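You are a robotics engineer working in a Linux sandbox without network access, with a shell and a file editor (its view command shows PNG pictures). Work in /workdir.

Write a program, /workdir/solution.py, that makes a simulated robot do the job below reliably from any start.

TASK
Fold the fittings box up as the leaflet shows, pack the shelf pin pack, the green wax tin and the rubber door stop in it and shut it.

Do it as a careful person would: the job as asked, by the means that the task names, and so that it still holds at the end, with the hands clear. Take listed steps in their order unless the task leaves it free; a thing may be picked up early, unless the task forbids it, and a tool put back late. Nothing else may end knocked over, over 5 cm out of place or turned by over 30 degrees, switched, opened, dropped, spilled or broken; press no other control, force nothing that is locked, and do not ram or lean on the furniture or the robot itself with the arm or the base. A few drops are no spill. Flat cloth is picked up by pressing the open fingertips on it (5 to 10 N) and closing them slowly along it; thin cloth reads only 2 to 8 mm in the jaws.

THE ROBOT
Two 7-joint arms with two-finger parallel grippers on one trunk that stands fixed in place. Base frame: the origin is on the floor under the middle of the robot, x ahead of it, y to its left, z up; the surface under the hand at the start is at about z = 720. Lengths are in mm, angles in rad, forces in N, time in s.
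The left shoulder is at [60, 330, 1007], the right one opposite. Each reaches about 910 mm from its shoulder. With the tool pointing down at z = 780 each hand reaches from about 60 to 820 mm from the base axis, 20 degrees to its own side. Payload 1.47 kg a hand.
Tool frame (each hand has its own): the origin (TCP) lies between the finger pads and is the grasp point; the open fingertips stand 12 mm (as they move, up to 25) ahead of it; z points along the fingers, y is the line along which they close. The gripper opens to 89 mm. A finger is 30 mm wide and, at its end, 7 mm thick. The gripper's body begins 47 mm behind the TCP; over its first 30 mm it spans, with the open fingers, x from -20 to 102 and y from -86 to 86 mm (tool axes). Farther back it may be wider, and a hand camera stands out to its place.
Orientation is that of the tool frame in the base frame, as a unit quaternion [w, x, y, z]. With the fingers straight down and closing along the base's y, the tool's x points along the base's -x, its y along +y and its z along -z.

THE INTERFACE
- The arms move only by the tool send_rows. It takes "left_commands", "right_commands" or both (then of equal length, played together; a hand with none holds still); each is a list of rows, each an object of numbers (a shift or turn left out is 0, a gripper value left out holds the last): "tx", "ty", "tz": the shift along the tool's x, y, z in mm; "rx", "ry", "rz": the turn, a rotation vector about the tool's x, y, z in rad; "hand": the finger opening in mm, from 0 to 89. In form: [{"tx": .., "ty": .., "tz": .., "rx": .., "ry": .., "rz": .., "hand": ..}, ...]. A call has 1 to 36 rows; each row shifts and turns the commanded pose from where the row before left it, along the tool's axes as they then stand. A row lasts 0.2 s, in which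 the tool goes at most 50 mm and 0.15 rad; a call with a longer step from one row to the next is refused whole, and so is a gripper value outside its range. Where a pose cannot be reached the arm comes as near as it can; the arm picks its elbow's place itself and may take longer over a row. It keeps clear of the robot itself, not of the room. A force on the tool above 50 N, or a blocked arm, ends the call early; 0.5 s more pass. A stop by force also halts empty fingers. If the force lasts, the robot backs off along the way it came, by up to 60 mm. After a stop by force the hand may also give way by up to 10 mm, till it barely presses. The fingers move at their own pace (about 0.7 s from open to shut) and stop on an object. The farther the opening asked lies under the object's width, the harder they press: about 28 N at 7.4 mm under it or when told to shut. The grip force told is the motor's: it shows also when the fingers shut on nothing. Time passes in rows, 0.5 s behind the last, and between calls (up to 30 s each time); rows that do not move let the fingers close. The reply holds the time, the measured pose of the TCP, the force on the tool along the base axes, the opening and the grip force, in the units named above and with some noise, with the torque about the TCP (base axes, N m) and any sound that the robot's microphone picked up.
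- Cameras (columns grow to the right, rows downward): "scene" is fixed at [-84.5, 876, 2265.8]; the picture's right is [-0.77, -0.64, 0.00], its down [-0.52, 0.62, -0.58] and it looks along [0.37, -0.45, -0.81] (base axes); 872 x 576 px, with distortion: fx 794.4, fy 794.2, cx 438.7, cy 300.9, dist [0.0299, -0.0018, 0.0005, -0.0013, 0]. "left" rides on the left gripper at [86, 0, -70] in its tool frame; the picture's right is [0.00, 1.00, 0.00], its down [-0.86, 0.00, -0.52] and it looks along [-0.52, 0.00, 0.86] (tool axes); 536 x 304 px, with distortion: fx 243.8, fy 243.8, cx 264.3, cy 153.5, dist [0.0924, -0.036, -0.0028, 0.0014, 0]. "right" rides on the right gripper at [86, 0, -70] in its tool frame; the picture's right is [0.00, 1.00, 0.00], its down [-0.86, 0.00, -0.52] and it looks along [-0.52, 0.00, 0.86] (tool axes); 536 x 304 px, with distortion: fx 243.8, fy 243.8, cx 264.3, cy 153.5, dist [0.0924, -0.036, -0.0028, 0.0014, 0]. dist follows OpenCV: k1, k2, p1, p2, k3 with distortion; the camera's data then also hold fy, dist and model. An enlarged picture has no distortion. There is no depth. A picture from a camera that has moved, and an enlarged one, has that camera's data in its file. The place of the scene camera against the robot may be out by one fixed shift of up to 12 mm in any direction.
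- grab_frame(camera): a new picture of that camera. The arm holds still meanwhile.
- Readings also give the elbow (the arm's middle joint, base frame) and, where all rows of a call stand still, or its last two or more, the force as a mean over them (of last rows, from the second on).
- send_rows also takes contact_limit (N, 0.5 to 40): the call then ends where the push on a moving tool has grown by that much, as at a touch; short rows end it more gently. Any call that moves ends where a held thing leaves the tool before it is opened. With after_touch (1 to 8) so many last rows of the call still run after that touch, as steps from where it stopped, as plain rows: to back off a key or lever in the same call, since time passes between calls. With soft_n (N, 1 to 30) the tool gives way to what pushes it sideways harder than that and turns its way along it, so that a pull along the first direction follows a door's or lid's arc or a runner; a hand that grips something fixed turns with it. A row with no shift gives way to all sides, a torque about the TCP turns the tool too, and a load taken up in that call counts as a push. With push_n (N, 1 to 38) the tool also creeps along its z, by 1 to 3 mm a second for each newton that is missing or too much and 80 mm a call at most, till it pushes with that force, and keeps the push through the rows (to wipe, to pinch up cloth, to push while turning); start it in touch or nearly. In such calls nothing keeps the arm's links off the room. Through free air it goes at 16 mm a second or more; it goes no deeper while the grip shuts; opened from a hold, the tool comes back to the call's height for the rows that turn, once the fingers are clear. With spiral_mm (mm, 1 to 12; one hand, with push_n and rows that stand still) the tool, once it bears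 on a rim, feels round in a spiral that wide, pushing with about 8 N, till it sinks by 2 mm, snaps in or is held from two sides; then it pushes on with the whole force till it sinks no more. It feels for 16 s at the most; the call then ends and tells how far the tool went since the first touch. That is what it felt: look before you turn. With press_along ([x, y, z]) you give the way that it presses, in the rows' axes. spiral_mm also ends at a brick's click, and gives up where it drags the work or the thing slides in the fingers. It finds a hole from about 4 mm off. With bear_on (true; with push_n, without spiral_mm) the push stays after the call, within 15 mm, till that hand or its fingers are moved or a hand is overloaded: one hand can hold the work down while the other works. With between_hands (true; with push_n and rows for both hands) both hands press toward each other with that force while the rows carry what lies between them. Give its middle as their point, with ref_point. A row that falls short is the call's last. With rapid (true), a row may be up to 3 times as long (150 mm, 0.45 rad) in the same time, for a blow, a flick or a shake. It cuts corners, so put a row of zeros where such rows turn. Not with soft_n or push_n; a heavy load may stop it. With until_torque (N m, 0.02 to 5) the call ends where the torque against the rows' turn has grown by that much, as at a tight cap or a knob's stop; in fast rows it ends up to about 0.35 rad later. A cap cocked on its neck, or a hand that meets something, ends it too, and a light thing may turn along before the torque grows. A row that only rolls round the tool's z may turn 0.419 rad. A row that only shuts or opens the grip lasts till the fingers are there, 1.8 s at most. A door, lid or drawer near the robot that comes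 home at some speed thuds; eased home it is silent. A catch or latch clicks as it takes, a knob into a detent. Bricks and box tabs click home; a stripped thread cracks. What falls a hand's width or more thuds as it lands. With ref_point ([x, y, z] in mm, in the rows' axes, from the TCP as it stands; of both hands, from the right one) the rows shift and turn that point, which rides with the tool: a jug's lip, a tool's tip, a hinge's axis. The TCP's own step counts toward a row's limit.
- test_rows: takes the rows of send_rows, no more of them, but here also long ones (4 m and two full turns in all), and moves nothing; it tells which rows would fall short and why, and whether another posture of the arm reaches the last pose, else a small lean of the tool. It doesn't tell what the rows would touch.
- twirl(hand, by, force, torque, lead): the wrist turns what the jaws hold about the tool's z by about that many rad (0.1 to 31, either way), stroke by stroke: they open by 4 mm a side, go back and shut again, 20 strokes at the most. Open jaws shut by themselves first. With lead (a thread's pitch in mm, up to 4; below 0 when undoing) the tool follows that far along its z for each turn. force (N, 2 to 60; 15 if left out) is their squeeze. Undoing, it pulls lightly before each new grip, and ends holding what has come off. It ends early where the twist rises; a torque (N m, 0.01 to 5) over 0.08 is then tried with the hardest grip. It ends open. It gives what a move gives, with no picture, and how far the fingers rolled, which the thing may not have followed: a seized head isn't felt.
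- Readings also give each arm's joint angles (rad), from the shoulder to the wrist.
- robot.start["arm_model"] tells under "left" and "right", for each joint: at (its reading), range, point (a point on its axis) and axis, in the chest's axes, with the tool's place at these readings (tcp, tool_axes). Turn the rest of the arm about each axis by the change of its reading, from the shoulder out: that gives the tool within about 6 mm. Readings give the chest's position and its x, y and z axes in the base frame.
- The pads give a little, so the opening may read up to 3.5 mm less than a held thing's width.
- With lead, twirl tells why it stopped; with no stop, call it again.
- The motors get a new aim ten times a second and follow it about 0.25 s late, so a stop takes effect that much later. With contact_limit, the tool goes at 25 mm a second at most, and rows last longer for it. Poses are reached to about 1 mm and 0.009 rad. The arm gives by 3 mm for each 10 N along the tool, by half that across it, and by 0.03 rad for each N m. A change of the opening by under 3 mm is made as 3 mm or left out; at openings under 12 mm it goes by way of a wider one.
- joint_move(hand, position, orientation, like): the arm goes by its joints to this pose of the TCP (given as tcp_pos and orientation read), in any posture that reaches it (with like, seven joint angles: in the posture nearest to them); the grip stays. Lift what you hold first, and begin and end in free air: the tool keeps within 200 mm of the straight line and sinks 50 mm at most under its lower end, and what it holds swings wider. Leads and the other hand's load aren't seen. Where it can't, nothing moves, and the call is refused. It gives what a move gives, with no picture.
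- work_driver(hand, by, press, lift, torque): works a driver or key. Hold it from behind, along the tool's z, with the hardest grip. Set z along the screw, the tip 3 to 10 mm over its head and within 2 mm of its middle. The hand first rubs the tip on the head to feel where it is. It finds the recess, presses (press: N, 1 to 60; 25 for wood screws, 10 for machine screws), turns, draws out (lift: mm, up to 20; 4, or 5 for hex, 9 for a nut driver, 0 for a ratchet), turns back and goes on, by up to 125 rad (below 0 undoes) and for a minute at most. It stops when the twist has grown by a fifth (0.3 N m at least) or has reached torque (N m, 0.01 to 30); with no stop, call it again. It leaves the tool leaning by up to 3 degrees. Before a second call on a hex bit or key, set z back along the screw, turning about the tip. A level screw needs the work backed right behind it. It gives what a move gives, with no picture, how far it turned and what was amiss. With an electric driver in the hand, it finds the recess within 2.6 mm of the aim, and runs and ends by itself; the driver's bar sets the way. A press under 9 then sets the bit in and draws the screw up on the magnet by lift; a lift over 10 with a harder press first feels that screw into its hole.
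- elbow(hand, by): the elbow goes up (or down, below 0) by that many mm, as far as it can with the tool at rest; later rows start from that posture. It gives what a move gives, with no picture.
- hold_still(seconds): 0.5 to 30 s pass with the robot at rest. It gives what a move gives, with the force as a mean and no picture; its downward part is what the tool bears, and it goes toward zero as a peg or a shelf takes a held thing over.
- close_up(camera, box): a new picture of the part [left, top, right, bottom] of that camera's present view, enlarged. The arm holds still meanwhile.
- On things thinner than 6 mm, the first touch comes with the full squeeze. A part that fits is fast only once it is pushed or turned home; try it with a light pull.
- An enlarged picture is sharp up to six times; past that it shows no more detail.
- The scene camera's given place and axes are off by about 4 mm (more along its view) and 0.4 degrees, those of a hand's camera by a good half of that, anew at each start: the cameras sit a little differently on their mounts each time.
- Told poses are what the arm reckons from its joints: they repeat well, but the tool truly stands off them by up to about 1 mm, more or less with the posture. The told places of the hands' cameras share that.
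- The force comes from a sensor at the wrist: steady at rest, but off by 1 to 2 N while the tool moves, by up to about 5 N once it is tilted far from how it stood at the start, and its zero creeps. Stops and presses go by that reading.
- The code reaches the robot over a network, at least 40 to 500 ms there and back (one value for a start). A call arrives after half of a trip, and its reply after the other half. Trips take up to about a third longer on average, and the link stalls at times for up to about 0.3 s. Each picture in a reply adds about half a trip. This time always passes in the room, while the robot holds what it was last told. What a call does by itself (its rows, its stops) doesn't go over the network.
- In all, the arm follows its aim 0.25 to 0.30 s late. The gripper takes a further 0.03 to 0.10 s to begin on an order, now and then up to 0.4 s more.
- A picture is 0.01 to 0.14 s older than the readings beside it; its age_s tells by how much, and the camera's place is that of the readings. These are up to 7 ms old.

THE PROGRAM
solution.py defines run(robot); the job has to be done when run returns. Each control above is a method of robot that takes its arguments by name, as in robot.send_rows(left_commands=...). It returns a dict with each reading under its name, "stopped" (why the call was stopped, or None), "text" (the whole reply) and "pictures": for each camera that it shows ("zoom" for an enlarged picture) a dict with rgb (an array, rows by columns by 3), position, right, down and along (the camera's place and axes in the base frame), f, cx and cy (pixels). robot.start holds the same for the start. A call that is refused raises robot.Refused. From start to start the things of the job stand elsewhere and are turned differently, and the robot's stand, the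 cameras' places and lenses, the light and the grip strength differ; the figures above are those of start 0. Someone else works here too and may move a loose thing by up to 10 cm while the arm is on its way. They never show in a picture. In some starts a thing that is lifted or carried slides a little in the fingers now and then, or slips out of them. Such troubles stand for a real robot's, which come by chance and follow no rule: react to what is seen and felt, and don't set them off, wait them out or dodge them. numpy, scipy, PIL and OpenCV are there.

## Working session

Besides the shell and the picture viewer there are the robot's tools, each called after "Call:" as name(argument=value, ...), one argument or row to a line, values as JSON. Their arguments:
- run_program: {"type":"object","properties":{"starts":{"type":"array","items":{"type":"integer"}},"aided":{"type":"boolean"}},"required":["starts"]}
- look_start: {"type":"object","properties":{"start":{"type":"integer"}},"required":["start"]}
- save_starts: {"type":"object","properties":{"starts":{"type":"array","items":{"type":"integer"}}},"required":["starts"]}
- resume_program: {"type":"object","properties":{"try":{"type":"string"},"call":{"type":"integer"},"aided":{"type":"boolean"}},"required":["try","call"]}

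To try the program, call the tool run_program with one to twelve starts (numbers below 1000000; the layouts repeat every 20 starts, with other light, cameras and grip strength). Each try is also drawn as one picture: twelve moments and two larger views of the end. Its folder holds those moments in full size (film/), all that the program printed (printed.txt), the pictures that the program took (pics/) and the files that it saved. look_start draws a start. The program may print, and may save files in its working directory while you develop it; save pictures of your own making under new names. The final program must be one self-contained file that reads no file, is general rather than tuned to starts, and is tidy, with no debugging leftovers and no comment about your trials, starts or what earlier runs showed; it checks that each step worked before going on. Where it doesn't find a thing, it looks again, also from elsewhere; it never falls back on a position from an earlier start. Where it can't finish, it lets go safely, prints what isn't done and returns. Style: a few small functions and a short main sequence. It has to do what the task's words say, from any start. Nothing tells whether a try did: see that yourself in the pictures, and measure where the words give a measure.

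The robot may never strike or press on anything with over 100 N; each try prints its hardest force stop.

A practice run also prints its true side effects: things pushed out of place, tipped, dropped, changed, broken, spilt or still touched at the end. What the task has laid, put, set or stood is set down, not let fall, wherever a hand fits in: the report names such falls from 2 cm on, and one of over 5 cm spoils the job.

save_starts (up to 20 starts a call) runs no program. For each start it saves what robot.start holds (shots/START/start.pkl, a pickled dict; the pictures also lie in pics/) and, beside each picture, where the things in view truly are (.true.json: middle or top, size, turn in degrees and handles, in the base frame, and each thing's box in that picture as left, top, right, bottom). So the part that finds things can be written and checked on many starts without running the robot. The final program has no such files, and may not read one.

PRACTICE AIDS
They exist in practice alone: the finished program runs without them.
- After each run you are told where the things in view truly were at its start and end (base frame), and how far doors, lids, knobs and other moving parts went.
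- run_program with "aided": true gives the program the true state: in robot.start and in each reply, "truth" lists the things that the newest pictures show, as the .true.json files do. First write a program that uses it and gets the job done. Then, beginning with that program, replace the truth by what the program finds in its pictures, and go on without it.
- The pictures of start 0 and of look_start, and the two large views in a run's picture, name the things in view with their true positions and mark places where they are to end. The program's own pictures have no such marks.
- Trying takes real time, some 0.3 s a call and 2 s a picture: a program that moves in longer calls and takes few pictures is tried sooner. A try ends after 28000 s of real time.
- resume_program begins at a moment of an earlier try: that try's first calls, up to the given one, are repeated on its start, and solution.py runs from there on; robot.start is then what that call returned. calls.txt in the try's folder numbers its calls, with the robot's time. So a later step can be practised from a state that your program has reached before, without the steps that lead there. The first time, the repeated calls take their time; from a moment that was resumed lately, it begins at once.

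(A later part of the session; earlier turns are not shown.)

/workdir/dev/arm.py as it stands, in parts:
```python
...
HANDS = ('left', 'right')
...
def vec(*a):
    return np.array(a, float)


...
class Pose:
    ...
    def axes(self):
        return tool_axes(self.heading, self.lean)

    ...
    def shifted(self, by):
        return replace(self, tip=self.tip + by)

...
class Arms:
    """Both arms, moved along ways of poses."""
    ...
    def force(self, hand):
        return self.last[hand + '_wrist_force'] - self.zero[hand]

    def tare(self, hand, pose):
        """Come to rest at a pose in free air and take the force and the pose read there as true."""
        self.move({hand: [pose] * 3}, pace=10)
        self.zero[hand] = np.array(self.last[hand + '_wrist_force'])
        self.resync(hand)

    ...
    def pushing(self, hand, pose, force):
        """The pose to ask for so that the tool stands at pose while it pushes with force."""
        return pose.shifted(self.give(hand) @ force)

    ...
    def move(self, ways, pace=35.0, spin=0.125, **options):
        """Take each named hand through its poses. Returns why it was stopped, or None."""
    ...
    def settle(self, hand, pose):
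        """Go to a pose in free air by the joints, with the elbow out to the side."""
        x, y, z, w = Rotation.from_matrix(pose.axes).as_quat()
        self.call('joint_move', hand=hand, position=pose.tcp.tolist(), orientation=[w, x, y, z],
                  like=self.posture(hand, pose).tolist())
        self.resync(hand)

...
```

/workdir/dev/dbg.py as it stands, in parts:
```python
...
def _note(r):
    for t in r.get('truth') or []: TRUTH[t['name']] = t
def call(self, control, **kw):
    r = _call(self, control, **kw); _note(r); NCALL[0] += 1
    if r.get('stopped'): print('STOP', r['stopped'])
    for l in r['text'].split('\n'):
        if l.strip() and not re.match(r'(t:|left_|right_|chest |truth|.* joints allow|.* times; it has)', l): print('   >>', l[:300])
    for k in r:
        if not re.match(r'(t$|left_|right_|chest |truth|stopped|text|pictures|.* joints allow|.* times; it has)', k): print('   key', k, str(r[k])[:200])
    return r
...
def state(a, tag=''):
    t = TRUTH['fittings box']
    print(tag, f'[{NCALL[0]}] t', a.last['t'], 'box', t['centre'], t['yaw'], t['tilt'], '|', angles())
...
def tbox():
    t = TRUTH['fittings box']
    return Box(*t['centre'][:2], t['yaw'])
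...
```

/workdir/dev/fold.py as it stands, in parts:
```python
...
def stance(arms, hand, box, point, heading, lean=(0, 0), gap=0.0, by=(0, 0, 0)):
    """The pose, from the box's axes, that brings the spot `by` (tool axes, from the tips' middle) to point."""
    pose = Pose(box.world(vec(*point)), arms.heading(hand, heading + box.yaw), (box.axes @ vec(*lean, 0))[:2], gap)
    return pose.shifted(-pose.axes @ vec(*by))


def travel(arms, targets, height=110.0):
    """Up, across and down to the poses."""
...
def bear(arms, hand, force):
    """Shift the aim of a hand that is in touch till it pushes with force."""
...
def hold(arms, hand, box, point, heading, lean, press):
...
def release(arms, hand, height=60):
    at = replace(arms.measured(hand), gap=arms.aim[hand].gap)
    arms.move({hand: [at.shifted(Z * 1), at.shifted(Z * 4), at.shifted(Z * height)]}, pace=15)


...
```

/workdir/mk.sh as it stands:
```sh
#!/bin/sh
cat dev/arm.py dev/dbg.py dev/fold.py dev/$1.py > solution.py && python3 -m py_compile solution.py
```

```bash
cd /workdir && sed -i 's/|.\* times; it has)/|.* times; it has|taken)/g' dev/dbg.py && cat > dev/e24.py <<'E'
def run(robot):
    a = Arms(robot); _note(robot.start)
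    box = tbox()
    for h in HANDS: a.move({h: [replace(a.aim[h], gap=0)]})
    a.settle('left', stance(a, 'left', box, (0, -100, 130), 0, (0, -25)))
    a.settle('right', stance(a, 'right', box, (0, 50, 130), 180))
    hold(a, 'left', box, (0, -100), 0, (0, -25), 30)
    h = 'right'
    for lean, gap, hd in ((0, 0, 180), (25, 0, 180), (25, 0, 90), (25, 60, 180), (0, 60, 180)):
        p = stance(a, h, box, (0, 50, 3), hd, (0, lean), gap)
        p = p.shifted(Z * (abs(p.axes[2, :2]) @ (13.5, 6 + gap / 2)))
        travel(a, {h: p.shifted(Z * 10)}, 40); a.tare(h, p.shifted(Z * 8))
        a.move({h: [a.pushing(h, p, -8 * Z)] * 3}, pace=3); bear(a, h, -8 * Z)
        q = a.aim[h]
        out = []
        for d in ((0, 20), (0, -10), (20, -10), (-10, -10)):
            a.move({h: [q.shifted(box.axes @ vec(*d, 0))] * 2}, pace=4)
            F = a.force(h); out.append(f'{np.hypot(*F[:2]) / F[2]:.2f} ({F[2]:.0f})')
        state(a, f'{lean} {gap} {hd} {out}')
        release(a, h, 30)
    release(a, 'left', 60)
    p = stance(a, h, box, (0, 0, 3), 180)
    travel(a, {h: p.shifted(Z * 10)}, 40); a.tare(h, p.shifted(Z * 8))
    a.move({h: [a.pushing(h, p, -15 * Z)] * 3}, pace=3); bear(a, h, -15 * Z)
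    q = a.aim[h]
    for d in ((0, 20), (0, -10)):
        a.move({h: [q.shifted(box.axes @ vec(*d, 0))] * 2}, pace=4)
        F = a.force(h); state(a, f'drag {np.hypot(*F[:2]) / F[2]:.2f} ({F[2]:.0f})')
    release(a, h, 30)
E
./mk.sh e24; cat > lg.sh <<'E'
#!/bin/sh
for d in $(ls -d runs/* | tail -${1:-1}); do echo $d; cat $d/log.txt; tail -n 12 $d/printed.txt; done
E
```

```text
(no output)
```

Call:
run_program(
  starts=[1,3,4],
  aided=true,
)

```text
start 1: the program ran to its end; ended at 130 s after 69 calls; force stops 0; side effects: none; picture: runs/057_start1/film.png
truly, at the start (base frame, mm): fittings box middle [538.0, -135.0, 722.0], turned -157.0 degrees; shelf pin pack middle [634.0, 244.0, 733.0], turned 9.0 degrees; fittings box inside top [539.0, -136.0, 723.0], turned -157.0 degrees; green wax tin middle [458.0, 93.0, 732.0], turned -17.0 degrees; rubber door stop middle [559.0, 119.0, 735.0], turned -4.0 degrees; fittings box right side middle [424.0, -184.0, 722.0], turned to -0.0 degrees (shut 90.0, open 0.0); fittings box inner wall middle [478.0, 3.0, 722.0], turned to 0.0 degrees (shut 90.0, open 0.0); watch cushion middle [433.0, 370.0, 737.0], turned -90.0 degrees; fittings box right front ear middle [384.0, -91.0, 722.0], turned to -0.0 degrees (shut 90.0, open 0.0); fittings box right back ear middle [464.0, -275.0, 722.0], turned to 0.0 degrees (shut 90.0, open 0.0); watch cushion middle [513.0, 370.0, 737.0], turned -90.0 degrees; fittings box wall top middle [488.0, -20.0, 722.0], turned to 0.0 degrees (shut 90.0, open 0.0); fittings box front wall middle [498.0, -44.0, 722.0], turned to -0.0 degrees (shut 90.0, open 0.0); fittings box back wall middle [577.0, -226.0, 722.0], turned to -0.1 degrees (shut 90.0,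 open 0.0); watch cushion middle [593.0, 370.0, 737.0], turned -90.0 degrees; fittings box left front ear middle [611.0, 8.0, 722.0], turned to -0.0 degrees (shut 90.0, open 0.0)
truly, at the end (base frame, mm): fittings box middle [537.0, -130.0, 722.0], turned -156.0 degrees; shelf pin pack middle [634.0, 244.0, 733.0], turned 9.0 degrees; fittings box inside top [537.0, -132.0, 723.0], turned -156.0 degrees; green wax tin middle [458.0, 93.0, 732.0], turned -17.0 degrees; rubber door stop middle [559.0, 119.0, 735.0], turned -4.0 degrees; fittings box front wall middle [497.0, -39.0, 722.0], turned to 0.0 degrees (shut 90.0, open 0.0); fittings box wall top middle [486.0, -15.0, 722.0], turned to 0.3 degrees (shut 90.0, open 0.0); fittings box inner wall middle [476.0, 8.0, 722.0], turned to -0.0 degrees (shut 90.0, open 0.0); fittings box back wall middle [577.0, -221.0, 722.0], turned to -0.0 degrees (shut 90.0, open 0.0); fittings box right side middle [423.0, -180.0, 722.0], turned to 0.0 degrees (shut 90.0, open 0.0); fittings box left side middle [650.0, -80.0, 722.0], turned to 0.0 degrees (shut 90.0, open 0.0); fittings box left front ear middle [609.0, 13.0, 722.0], turned to 0.0 degrees (shut 90.0, open 0.0); fittings box right front ear middle [382.0, -87.0, 722.0], turned to 0.0 degrees (shut 90.0, open 0.0); fittings box right back ear middle [463.0, -270.0, 722.0], turned to 0.0 degrees (shut 90.0, open 0.0); fittings box left back ear middle [690.0, -171.0, 722.0], turned to 0.0 degrees (shut 90.0, open 0.0); fittings box lid middle [614.0, -307.0, 722.0], turned to 0.0 degrees (shut 90.0, open 0.0)
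truly, parts that move: fittings box right side turns from 90 (shut) to 0 (open) degrees: -0 at the start, -0 to -0 on the way, 0 at the end; fittings box inner wall turns from 90 (shut) to 0 (open) degrees: 0 at the start, 0 to 0 on the way, -0 at the end; fittings box right front ear turns from 90 (shut) to 0 (open) degrees: -0 at the start, -0 to -0 on the way, 0 at the end; fittings box right back ear turns from 90 (shut) to 0 (open) degrees: 0 at the start, 0 to 0 on the way, 0 at the end; fittings box wall top turns from 90 (shut) to 0 (open) degrees: 0 at the start, 0 to 0.3 on the way, 0.3 at the end; fittings box front wall turns from 90 (shut) to 0 (open) degrees: -0 at the start, -0 to -0 on the way, 0 at the end; fittings box back wall turns from 90 (shut) to 0 (open) degrees: -0.1 at the start, -0.1 to 0 on the way, -0 at the end; fittings box left front ear turns from 90 (shut) to 0 (open) degrees: -0 at the start, -0 to -0 on the way, 0 at the end

start 3: the program ran to its end; ended at 125 s after 69 calls; force stops 1, the hardest at 61 N; side effects: none; picture: runs/057_start3/film.png
truly, at the start (base frame, mm): fittings box middle [575.0, -118.0, 721.0], turned 167.0 degrees; shelf pin pack middle [508.0, 137.0, 733.0], turned 55.0 degrees; fittings box inside top [575.0, -120.0, 723.0], turned 167.0 degrees; green wax tin middle [618.0, 196.0, 732.0], turned 175.0 degrees; rubber door stop middle [671.0, 111.0, 735.0], turned 129.0 degrees; watch cushion middle [513.0, 320.0, 737.0], turned -90.0 degrees; watch cushion middle [433.0, 320.0, 737.0], turned -90.0 degrees; watch cushion middle [593.0, 320.0, 737.0], turned -90.0 degrees; short divider middle [565.0, 390.0, 753.0], turned 0.0 degrees; short divider middle [565.0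, 420.0, 753.0], turned 0.0 degrees; fittings box right back ear middle [433.0, -187.0, 721.0], turned to 0.0 degrees (shut 90.0, open 0.0); ring pad middle [673.0, 320.0, 735.0], turned -90.0 degrees; fittings box right lid wing middle [421.0, -284.0, 721.0], turned to 0.0 degrees (shut 90.0, open 0.0); fittings box right front ear middle [476.0, 9.0, 721.0], turned to -0.0 degrees (shut 90.0, open 0.0); short divider middle [565.0, 450.0, 753.0], turned 0.0 degrees; fittings box right side middle [454.0, -91.0, 721.0], turned to 0.0 degrees (shut 90.0, open 0.0)
truly, at the end (base frame, mm): fittings box middle [594.0, -113.0, 722.0], turned 172.0 degrees; shelf pin pack middle [508.0, 137.0, 733.0], turned 55.0 degrees; fittings box inside top [594.0, -115.0, 723.0], turned 172.0 degrees; green wax tin middle [618.0, 196.0, 732.0], turned 175.0 degrees; rubber door stop middle [671.0, 111.0, 735.0], turned 129.0 degrees; fittings box front wall middle [608.0, -15.0, 722.0], turned to 0.0 degrees (shut 90.0, open 0.0); fittings box wall top middle [612.0, 11.0, 722.0], turned to 0.3 degrees (shut 90.0, open 0.0); fittings box inner wall middle [615.0, 36.0, 722.0], turned to -0.0 degrees (shut 90.0, open 0.0); fittings box back wall middle [581.0, -211.0, 722.0], turned to 0.0 degrees (shut 90.0, open 0.0); fittings box right side middle [471.0, -96.0, 722.0], turned to 0.0 degrees (shut 90.0, open 0.0); fittings box right front ear middle [486.0, 5.0, 722.0], turned to 0.0 degrees (shut 90.0, open 0.0); fittings box left side middle [717.0, -130.0, 722.0], turned to 0.0 degrees (shut 90.0, open 0.0); fittings box right back ear middle [458.0, -193.0, 722.0], turned to 0.1 degrees (shut 90.0, open 0.0); fittings box left front ear middle [731.0, -29.0, 722.0], turned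 to 0.0 degrees (shut 90.0, open 0.0); fittings box left back ear middle [703.0, -228.0, 722.0], turned to 0.0 degrees (shut 90.0, open 0.0); fittings box lid middle [567.0, -304.0, 722.0], turned to -0.0 degrees (shut 90.0, open 0.0)
truly, parts that move: fittings box right back ear turns from 90 (shut) to 0 (open) degrees: 0 at the start, 0 to 0.1 on the way, 0.1 at the end; fittings box right lid wing turns from 90 (shut) to 0 (open) degrees: 0 at the start, 0 to 0 on the way, 0 at the end; fittings box right front ear turns from 90 (shut) to 0 (open) degrees: -0 at the start, -0 to -0 on the way, 0 at the end; fittings box right side turns from 90 (shut) to 0 (open) degrees: 0 at the start, 0 to 0 on the way, 0 at the end; fittings box inner wall turns from 90 (shut) to 0 (open) degrees: 0 at the start, 0 to 0 on the way, -0 at the end; fittings box front wall turns from 90 (shut) to 0 (open) degrees: -0 at the start, -0 to -0 on the way, 0 at the end; fittings box wall top turns from 90 (shut) to 0 (open) degrees: -0 at the start, -0 to 0.3 on the way, 0.3 at the end; fittings box left front ear turns from 90 (shut) to 0 (open) degrees: -0 at the start, -0 to -0 on the way, 0 at the end

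start 4: the program ran to its end; ended at 127 s after 64 calls; force stops 0; side effects: none; picture: runs/057_start4/film.png
truly, at the start (base frame, mm): fittings box middle [555.0, -185.0, 722.0], turned 179.0 degrees; shelf pin pack middle [597.0, 177.0, 733.0], turned 134.0 degrees; fittings box inside top [555.0, -187.0, 723.0], turned 179.0 degrees; green wax tin middle [422.0, 172.0, 732.0], turned -60.0 degrees; rubber door stop middle [457.0, 62.0, 735.0], turned 137.0 degrees; watch cushion middle [513.0, 320.0, 737.0], turned -90.0 degrees; watch cushion middle [433.0, 320.0, 737.0], turned -90.0 degrees; watch cushion middle [593.0, 320.0, 737.0], turned -90.0 degrees; short divider middle [565.0, 390.0, 753.0], turned 0.0 degrees; fittings box right side middle [431.0, -183.0, 722.0], turned to -0.0 degrees (shut 90.0, open 0.0); fittings box right back ear middle [430.0, -282.0, 722.0], turned to 0.0 degrees (shut 90.0, open 0.0); short divider middle [565.0, 420.0, 753.0], turned 0.0 degrees; ring pad middle [673.0, 320.0, 735.0], turned -90.0 degrees; fittings box inner wall middle [558.0, -35.0, 722.0], turned to 0.0 degrees (shut 90.0, open 0.0); short divider middle [565.0, 450.0, 753.0], turned 0.0 degrees; fittings box right lid wing middle [438.0, -379.0, 721.0], turned to 0.0 degrees (shut 90.0, open 0.0)
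truly, at the end (base frame, mm): fittings box middle [557.0, -180.0, 721.0], turned 179.0 degrees; shelf pin pack middle [597.0, 177.0, 733.0], turned 134.0 degrees; fittings box inside top [557.0, -182.0, 723.0], turned 179.0 degrees; green wax tin middle [422.0, 172.0, 732.0], turned -60.0 degrees; rubber door stop middle [457.0, 62.0, 735.0], turned 137.0 degrees; fittings box front wall middle [558.0, -81.0, 722.0], turned to 0.0 degrees (shut 90.0, open 0.0); fittings box wall top middle [559.0, -55.0, 722.0], turned to 0.3 degrees (shut 90.0, open 0.0); fittings box inner wall middle [559.0, -30.0, 722.0], turned to 0.0 degrees (shut 90.0, open 0.0); fittings box back wall middle [555.0, -280.0, 721.0], turned to 0.0 degrees (shut 90.0, open 0.0); fittings box right side middle [433.0, -179.0, 722.0], turned to 0.0 degrees (shut 90.0, open 0.0); fittings box left side middle [681.0, -182.0, 722.0], turned to 0.0 degrees (shut 90.0, open 0.0); fittings box right front ear middle [434.0, -77.0, 722.0], turned to 0.0 degrees (shut 90.0, open 0.0); fittings box left front ear middle [682.0, -80.0, 722.0], turned to 0.0 degrees (shut 90.0, open 0.0); fittings box right back ear middle [432.0, -277.0, 722.0], turned to 0.1 degrees (shut 90.0, open 0.0); fittings box left back ear middle [679.0, -281.0, 722.0], turned to 0.0 degrees (shut 90.0, open 0.0); fittings box lid middle [554.0, -374.0, 721.0], turned to -0.0 degrees (shut 90.0, open 0.0)
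truly, parts that move: fittings box right side turns from 90 (shut) to 0 (open) degrees: -0 at the start, -0 to -0 on the way, 0 at the end; fittings box right back ear turns from 90 (shut) to 0 (open) degrees: 0 at the start, 0 to 0.1 on the way, 0.1 at the end; fittings box inner wall turns from 90 (shut) to 0 (open) degrees: 0 at the start, 0 to 0 on the way, 0 at the end; fittings box right lid wing turns from 90 (shut) to 0 (open) degrees: 0 at the start, 0 to 0 on the way, 0 at the end; fittings box right front ear turns from 90 (shut) to 0 (open) degrees: -0 at the start, -0 to -0 on the way, 0 at the end; fittings box wall top turns from 90 (shut) to 0 (open) degrees: 0 at the start, 0 to 0.3 on the way, 0.3 at the end; fittings box front wall turns from 90 (shut) to 0 (open) degrees: -0 at the start, -0 to -0 on the way, 0 at the end; fittings box left front ear turns from 90 (shut) to 0 (open) degrees: -0 at the start, -0 to -0 on the way, 0 at the end
```

```bash
cd /workdir && ./lg.sh 3 | cut -c1-250
```

```text
runs/057_start1
0 0 180 ['0.56 (8)', '0.55 (8)', '0.51 (6)', '0.56 (11)'] [17] t 32.8 box [538.0, -135.0, 721.0] -157.0 0 | 
25 0 180 ['0.61 (7)', '0.57 (7)', '0.57 (6)', '0.58 (10)'] [26] t 49.8 box [538.0, -135.0, 721.0] -157.0 0 | 
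25 0 90 ['0.90 (7)', '0.61 (6)', '0.60 (6)', '0.57 (10)'] [36] t 69.9 box [538.0, -135.0, 721.0] -157.0 0 | 
25 60 180 ['0.45 (2)', '0.52 (4)', '0.51 (3)', '0.58 (3)'] [47] t 91.3 box [538.0, -135.0, 721.0] -157.0 0 | 
STOP stopped in row 3 (right hand): the held thing left the tool; the commanded pose is now the measured one
   >> stopped in row 3 (right hand): the held thing left the tool; the commanded pose is now the measured one
0 60 180 ['0.61 (8)', '0.54 (8)', '0.67 (6)', '0.50 (8)'] [59] t 112.1 box [538.0, -135.0, 721.0] -157.0 0 | 
drag 0.41 (13) [67] t 125.6 box [543.0, -146.0, 721.0] -156.0 0 | 
drag 0.43 (15) [68] t 128.1 box [538.0, -130.0, 721.0] -156.0 0 | 
runs/057_start3
0 0 180 ['0.56 (7)', '0.58 (10)', '0.51 (7)', '0.62 (9)'] [17] t 33.8 box [575.0, -118.0, 721.0] 167.0 0 | 
25 0 180 ['0.64 (6)', '0.63 (8)', '0.57 (6)', '0.64 (8)'] [26] t 50.3 box [575.0, -118.0, 721.0] 167.0 0 | 
STOP stopped in row 8 (right hand): the force on the tool passed its limit at 61 N (the readings are from after the stop); the commanded pose is now the measured one
   >> stops so far: 1, the hardest at 61 N
   >> stopped in row 8 (right hand): the force on the tool passed its limit at 61 N (the readings are from after the stop); the commanded pose is now the measured one
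   key stops so far 1, the hardest at 61 N
   >> stops so far: 1, the hardest at 61 N
   key stops so far 1, the hardest at 61 N
   >> stops so far: 1, the hardest at 61 N
   key stops so far 1, the hardest at 61 N
25 0 90 ['0.61 (7)', '0.36 (2)', '0.55 (8)', '0.52 (11)'] [34] t 67.1 box [583.0, -118.0, 721.0] 170.0 0 | 
   >> stops so far: 1, the hardest at 61 N
   key stops so far 1, the hardest at 61 N
   >> stops so far: 1, the hardest at 61 N
   key stops so far 1, the hardest at 61 N
   >> stops so far: 1, the hardest at 61 N
   key stops so far 1, the hardest at 61 N
   >> stops so far: 1, the hardest at 61 N
   key stops so far 1, the hardest at 61 N
   >> stops so far: 1, the hardest at 61 N
   key stops so far 1, the hardest at 61 N
   >> stops so far: 1, the hardest at 61 N
   key stops so far 1, the hardest at 61 N
   >> stops so far: 1, the hardest at 61 N
   key stops so far 1, the hardest at 61 N
   >> stops so far: 1, the hardest at 61 N
   key stops so far 1, the hardest at 61 N
   >> stops so far: 1, the hardest at 61 N
   key stops so far 1, the hardest at 61 N
   >> stops so far: 1, the hardest at 61 N
   key stops so far 1, the hardest at 61 N
   >> stops so far: 1, the hardest at 61 N
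   key stops so far 1, the hardest at 61 N
25 60 180 ['0.32 (2)', '0.52 (4)', '0.50 (2)', '0.61 (3)'] [45] t 87.7 box [583.0, -118.0, 721.0] 170.0 0 | 
   >> stops so far: 1, the hardest at 61 N
   key stops so far 1, the hardest at 61 N
   >> stops so far: 1, the hardest at 61 N
   key stops so far 1, the hardest at 61 N
   >> stops so far: 1, the hardest at 61 N
   key stops so far 1, the hardest at 61 N
   >> stops so far: 1, the hardest at 61 N
   key stops so far 1, the hardest at 61 N
   >> stops so far: 1, the hardest at 61 N
   key stops so far 1, the hardest at 61 N
   >> stops so far: 1, the hardest at 61 N
   key stops so far 1, the hardest at 61 N
   >> stops so far: 1, the hardest at 61 N
   key stops so far 1, the hardest at 61 N
STOP stopped in row 4 (right hand): the held thing left the tool; the commanded pose is now the measured one
   >> stops so far: 1, the hardest at 61 N
   >> stopped in row 4 (right hand): the held thing left the tool; the commanded pose is now the measured one
   key stops so far 1, the hardest at 61 N
   >> stops so far: 1, the hardest at 61 N
   key stops so far 1, the hardest at 61 N
   >> stops so far: 1, the hardest at 61 N
   key stops so far 1, the hardest at 61 N
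   >> stops so far: 1, the hardest at 61 N
   key stops so far 1, the hardest at 61 N
   >> stops so far: 1, the hardest at 61 N
   key stops so far 1, the hardest at 61 N
0 60 180 ['0.65 (7)', '0.59 (10)', '0.50 (8)', '0.61 (10)'] [57] t 107.0 box [591.0, -117.0, 721.0] 172.0 0 | 
STOP stopped in row 3 (right hand): the held thing left the tool; the commanded pose is now the measured one
   >> stops so far: 1, the hardest at 61 N
   >> stopped in row 3 (right hand): the held thing left the tool; the commanded pose is now the measured one
   key stops so far 1, the hardest at 61 N
   >> stops so far: 1, the hardest at 61 N
   key stops so far 1, the hardest at 61 N
   >> stops so far: 1, the hardest at 61 N
   key stops so far 1, the hardest at 61 N
   >> stops so far: 1, the hardest at 61 N
   key stops so far 1, the hardest at 61 N
   >> stops so far: 1, the hardest at 61 N
   key stops so far 1, the hardest at 61 N
   >> stops so far: 1, the hardest at 61 N
   key stops so far 1, the hardest at 61 N
   >> stops so far: 1, the hardest at 61 N
   key stops so far 1, the hardest at 61 N
   >> stops so far: 1, the hardest at 61 N
   key stops so far 1, the hardest at 61 N
   >> stops so far: 1, the hardest at 61 N
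   key stops so far 1, the hardest at 61 N
   >> stops so far: 1, the hardest at 61 N
   key stops so far 1, the hardest at 61 N
drag 0.38 (13) [67] t 121.2 box [587.0, -130.0, 721.0] 172.0 0 | 
   >> stops so far: 1, the hardest at 61 N
   key stops so far 1, the hardest at 61 N
drag 0.42 (16) [68] t 123.7 box [594.0, -113.0, 721.0] 172.0 0 | 
   >> stops so far: 1, the hardest at 61 N
   key stops so far 1, the hardest at 61 N
runs/057_start4
0 0 180 ['0.63 (7)', '0.59 (9)', '0.64 (6)', '0.58 (11)'] [17] t 33.5 box [556.0, -185.0, 721.0] 179.0 0 | 
25 0 180 ['0.57 (7)', '0.64 (8)', '0.63 (6)', '0.59 (10)'] [26] t 50.9 box [556.0, -185.0, 721.0] 179.0 0 | 
25 0 90 ['0.86 (6)', '0.55 (7)', '0.62 (6)', '0.52 (10)'] [35] t 70.6 box [556.0, -185.0, 721.0] 179.0 0 | 
25 60 180 ['0.19 (2)', '0.70 (3)', '0.71 (2)', '0.59 (3)'] [46] t 92.2 box [556.0, -185.0, 721.0] 179.0 0 | 
0 60 180 ['0.55 (7)', '0.55 (7)', '0.61 (6)', '0.66 (8)'] [55] t 110.6 box [556.0, -185.0, 721.0] 179.0 0 | 
drag 0.38 (16) [62] t 123.2 box [555.0, -197.0, 721.0] 179.0 0 | 
drag 0.41 (17) [63] t 125.7 box [557.0, -181.0, 721.0] 179.0 0 | 
```

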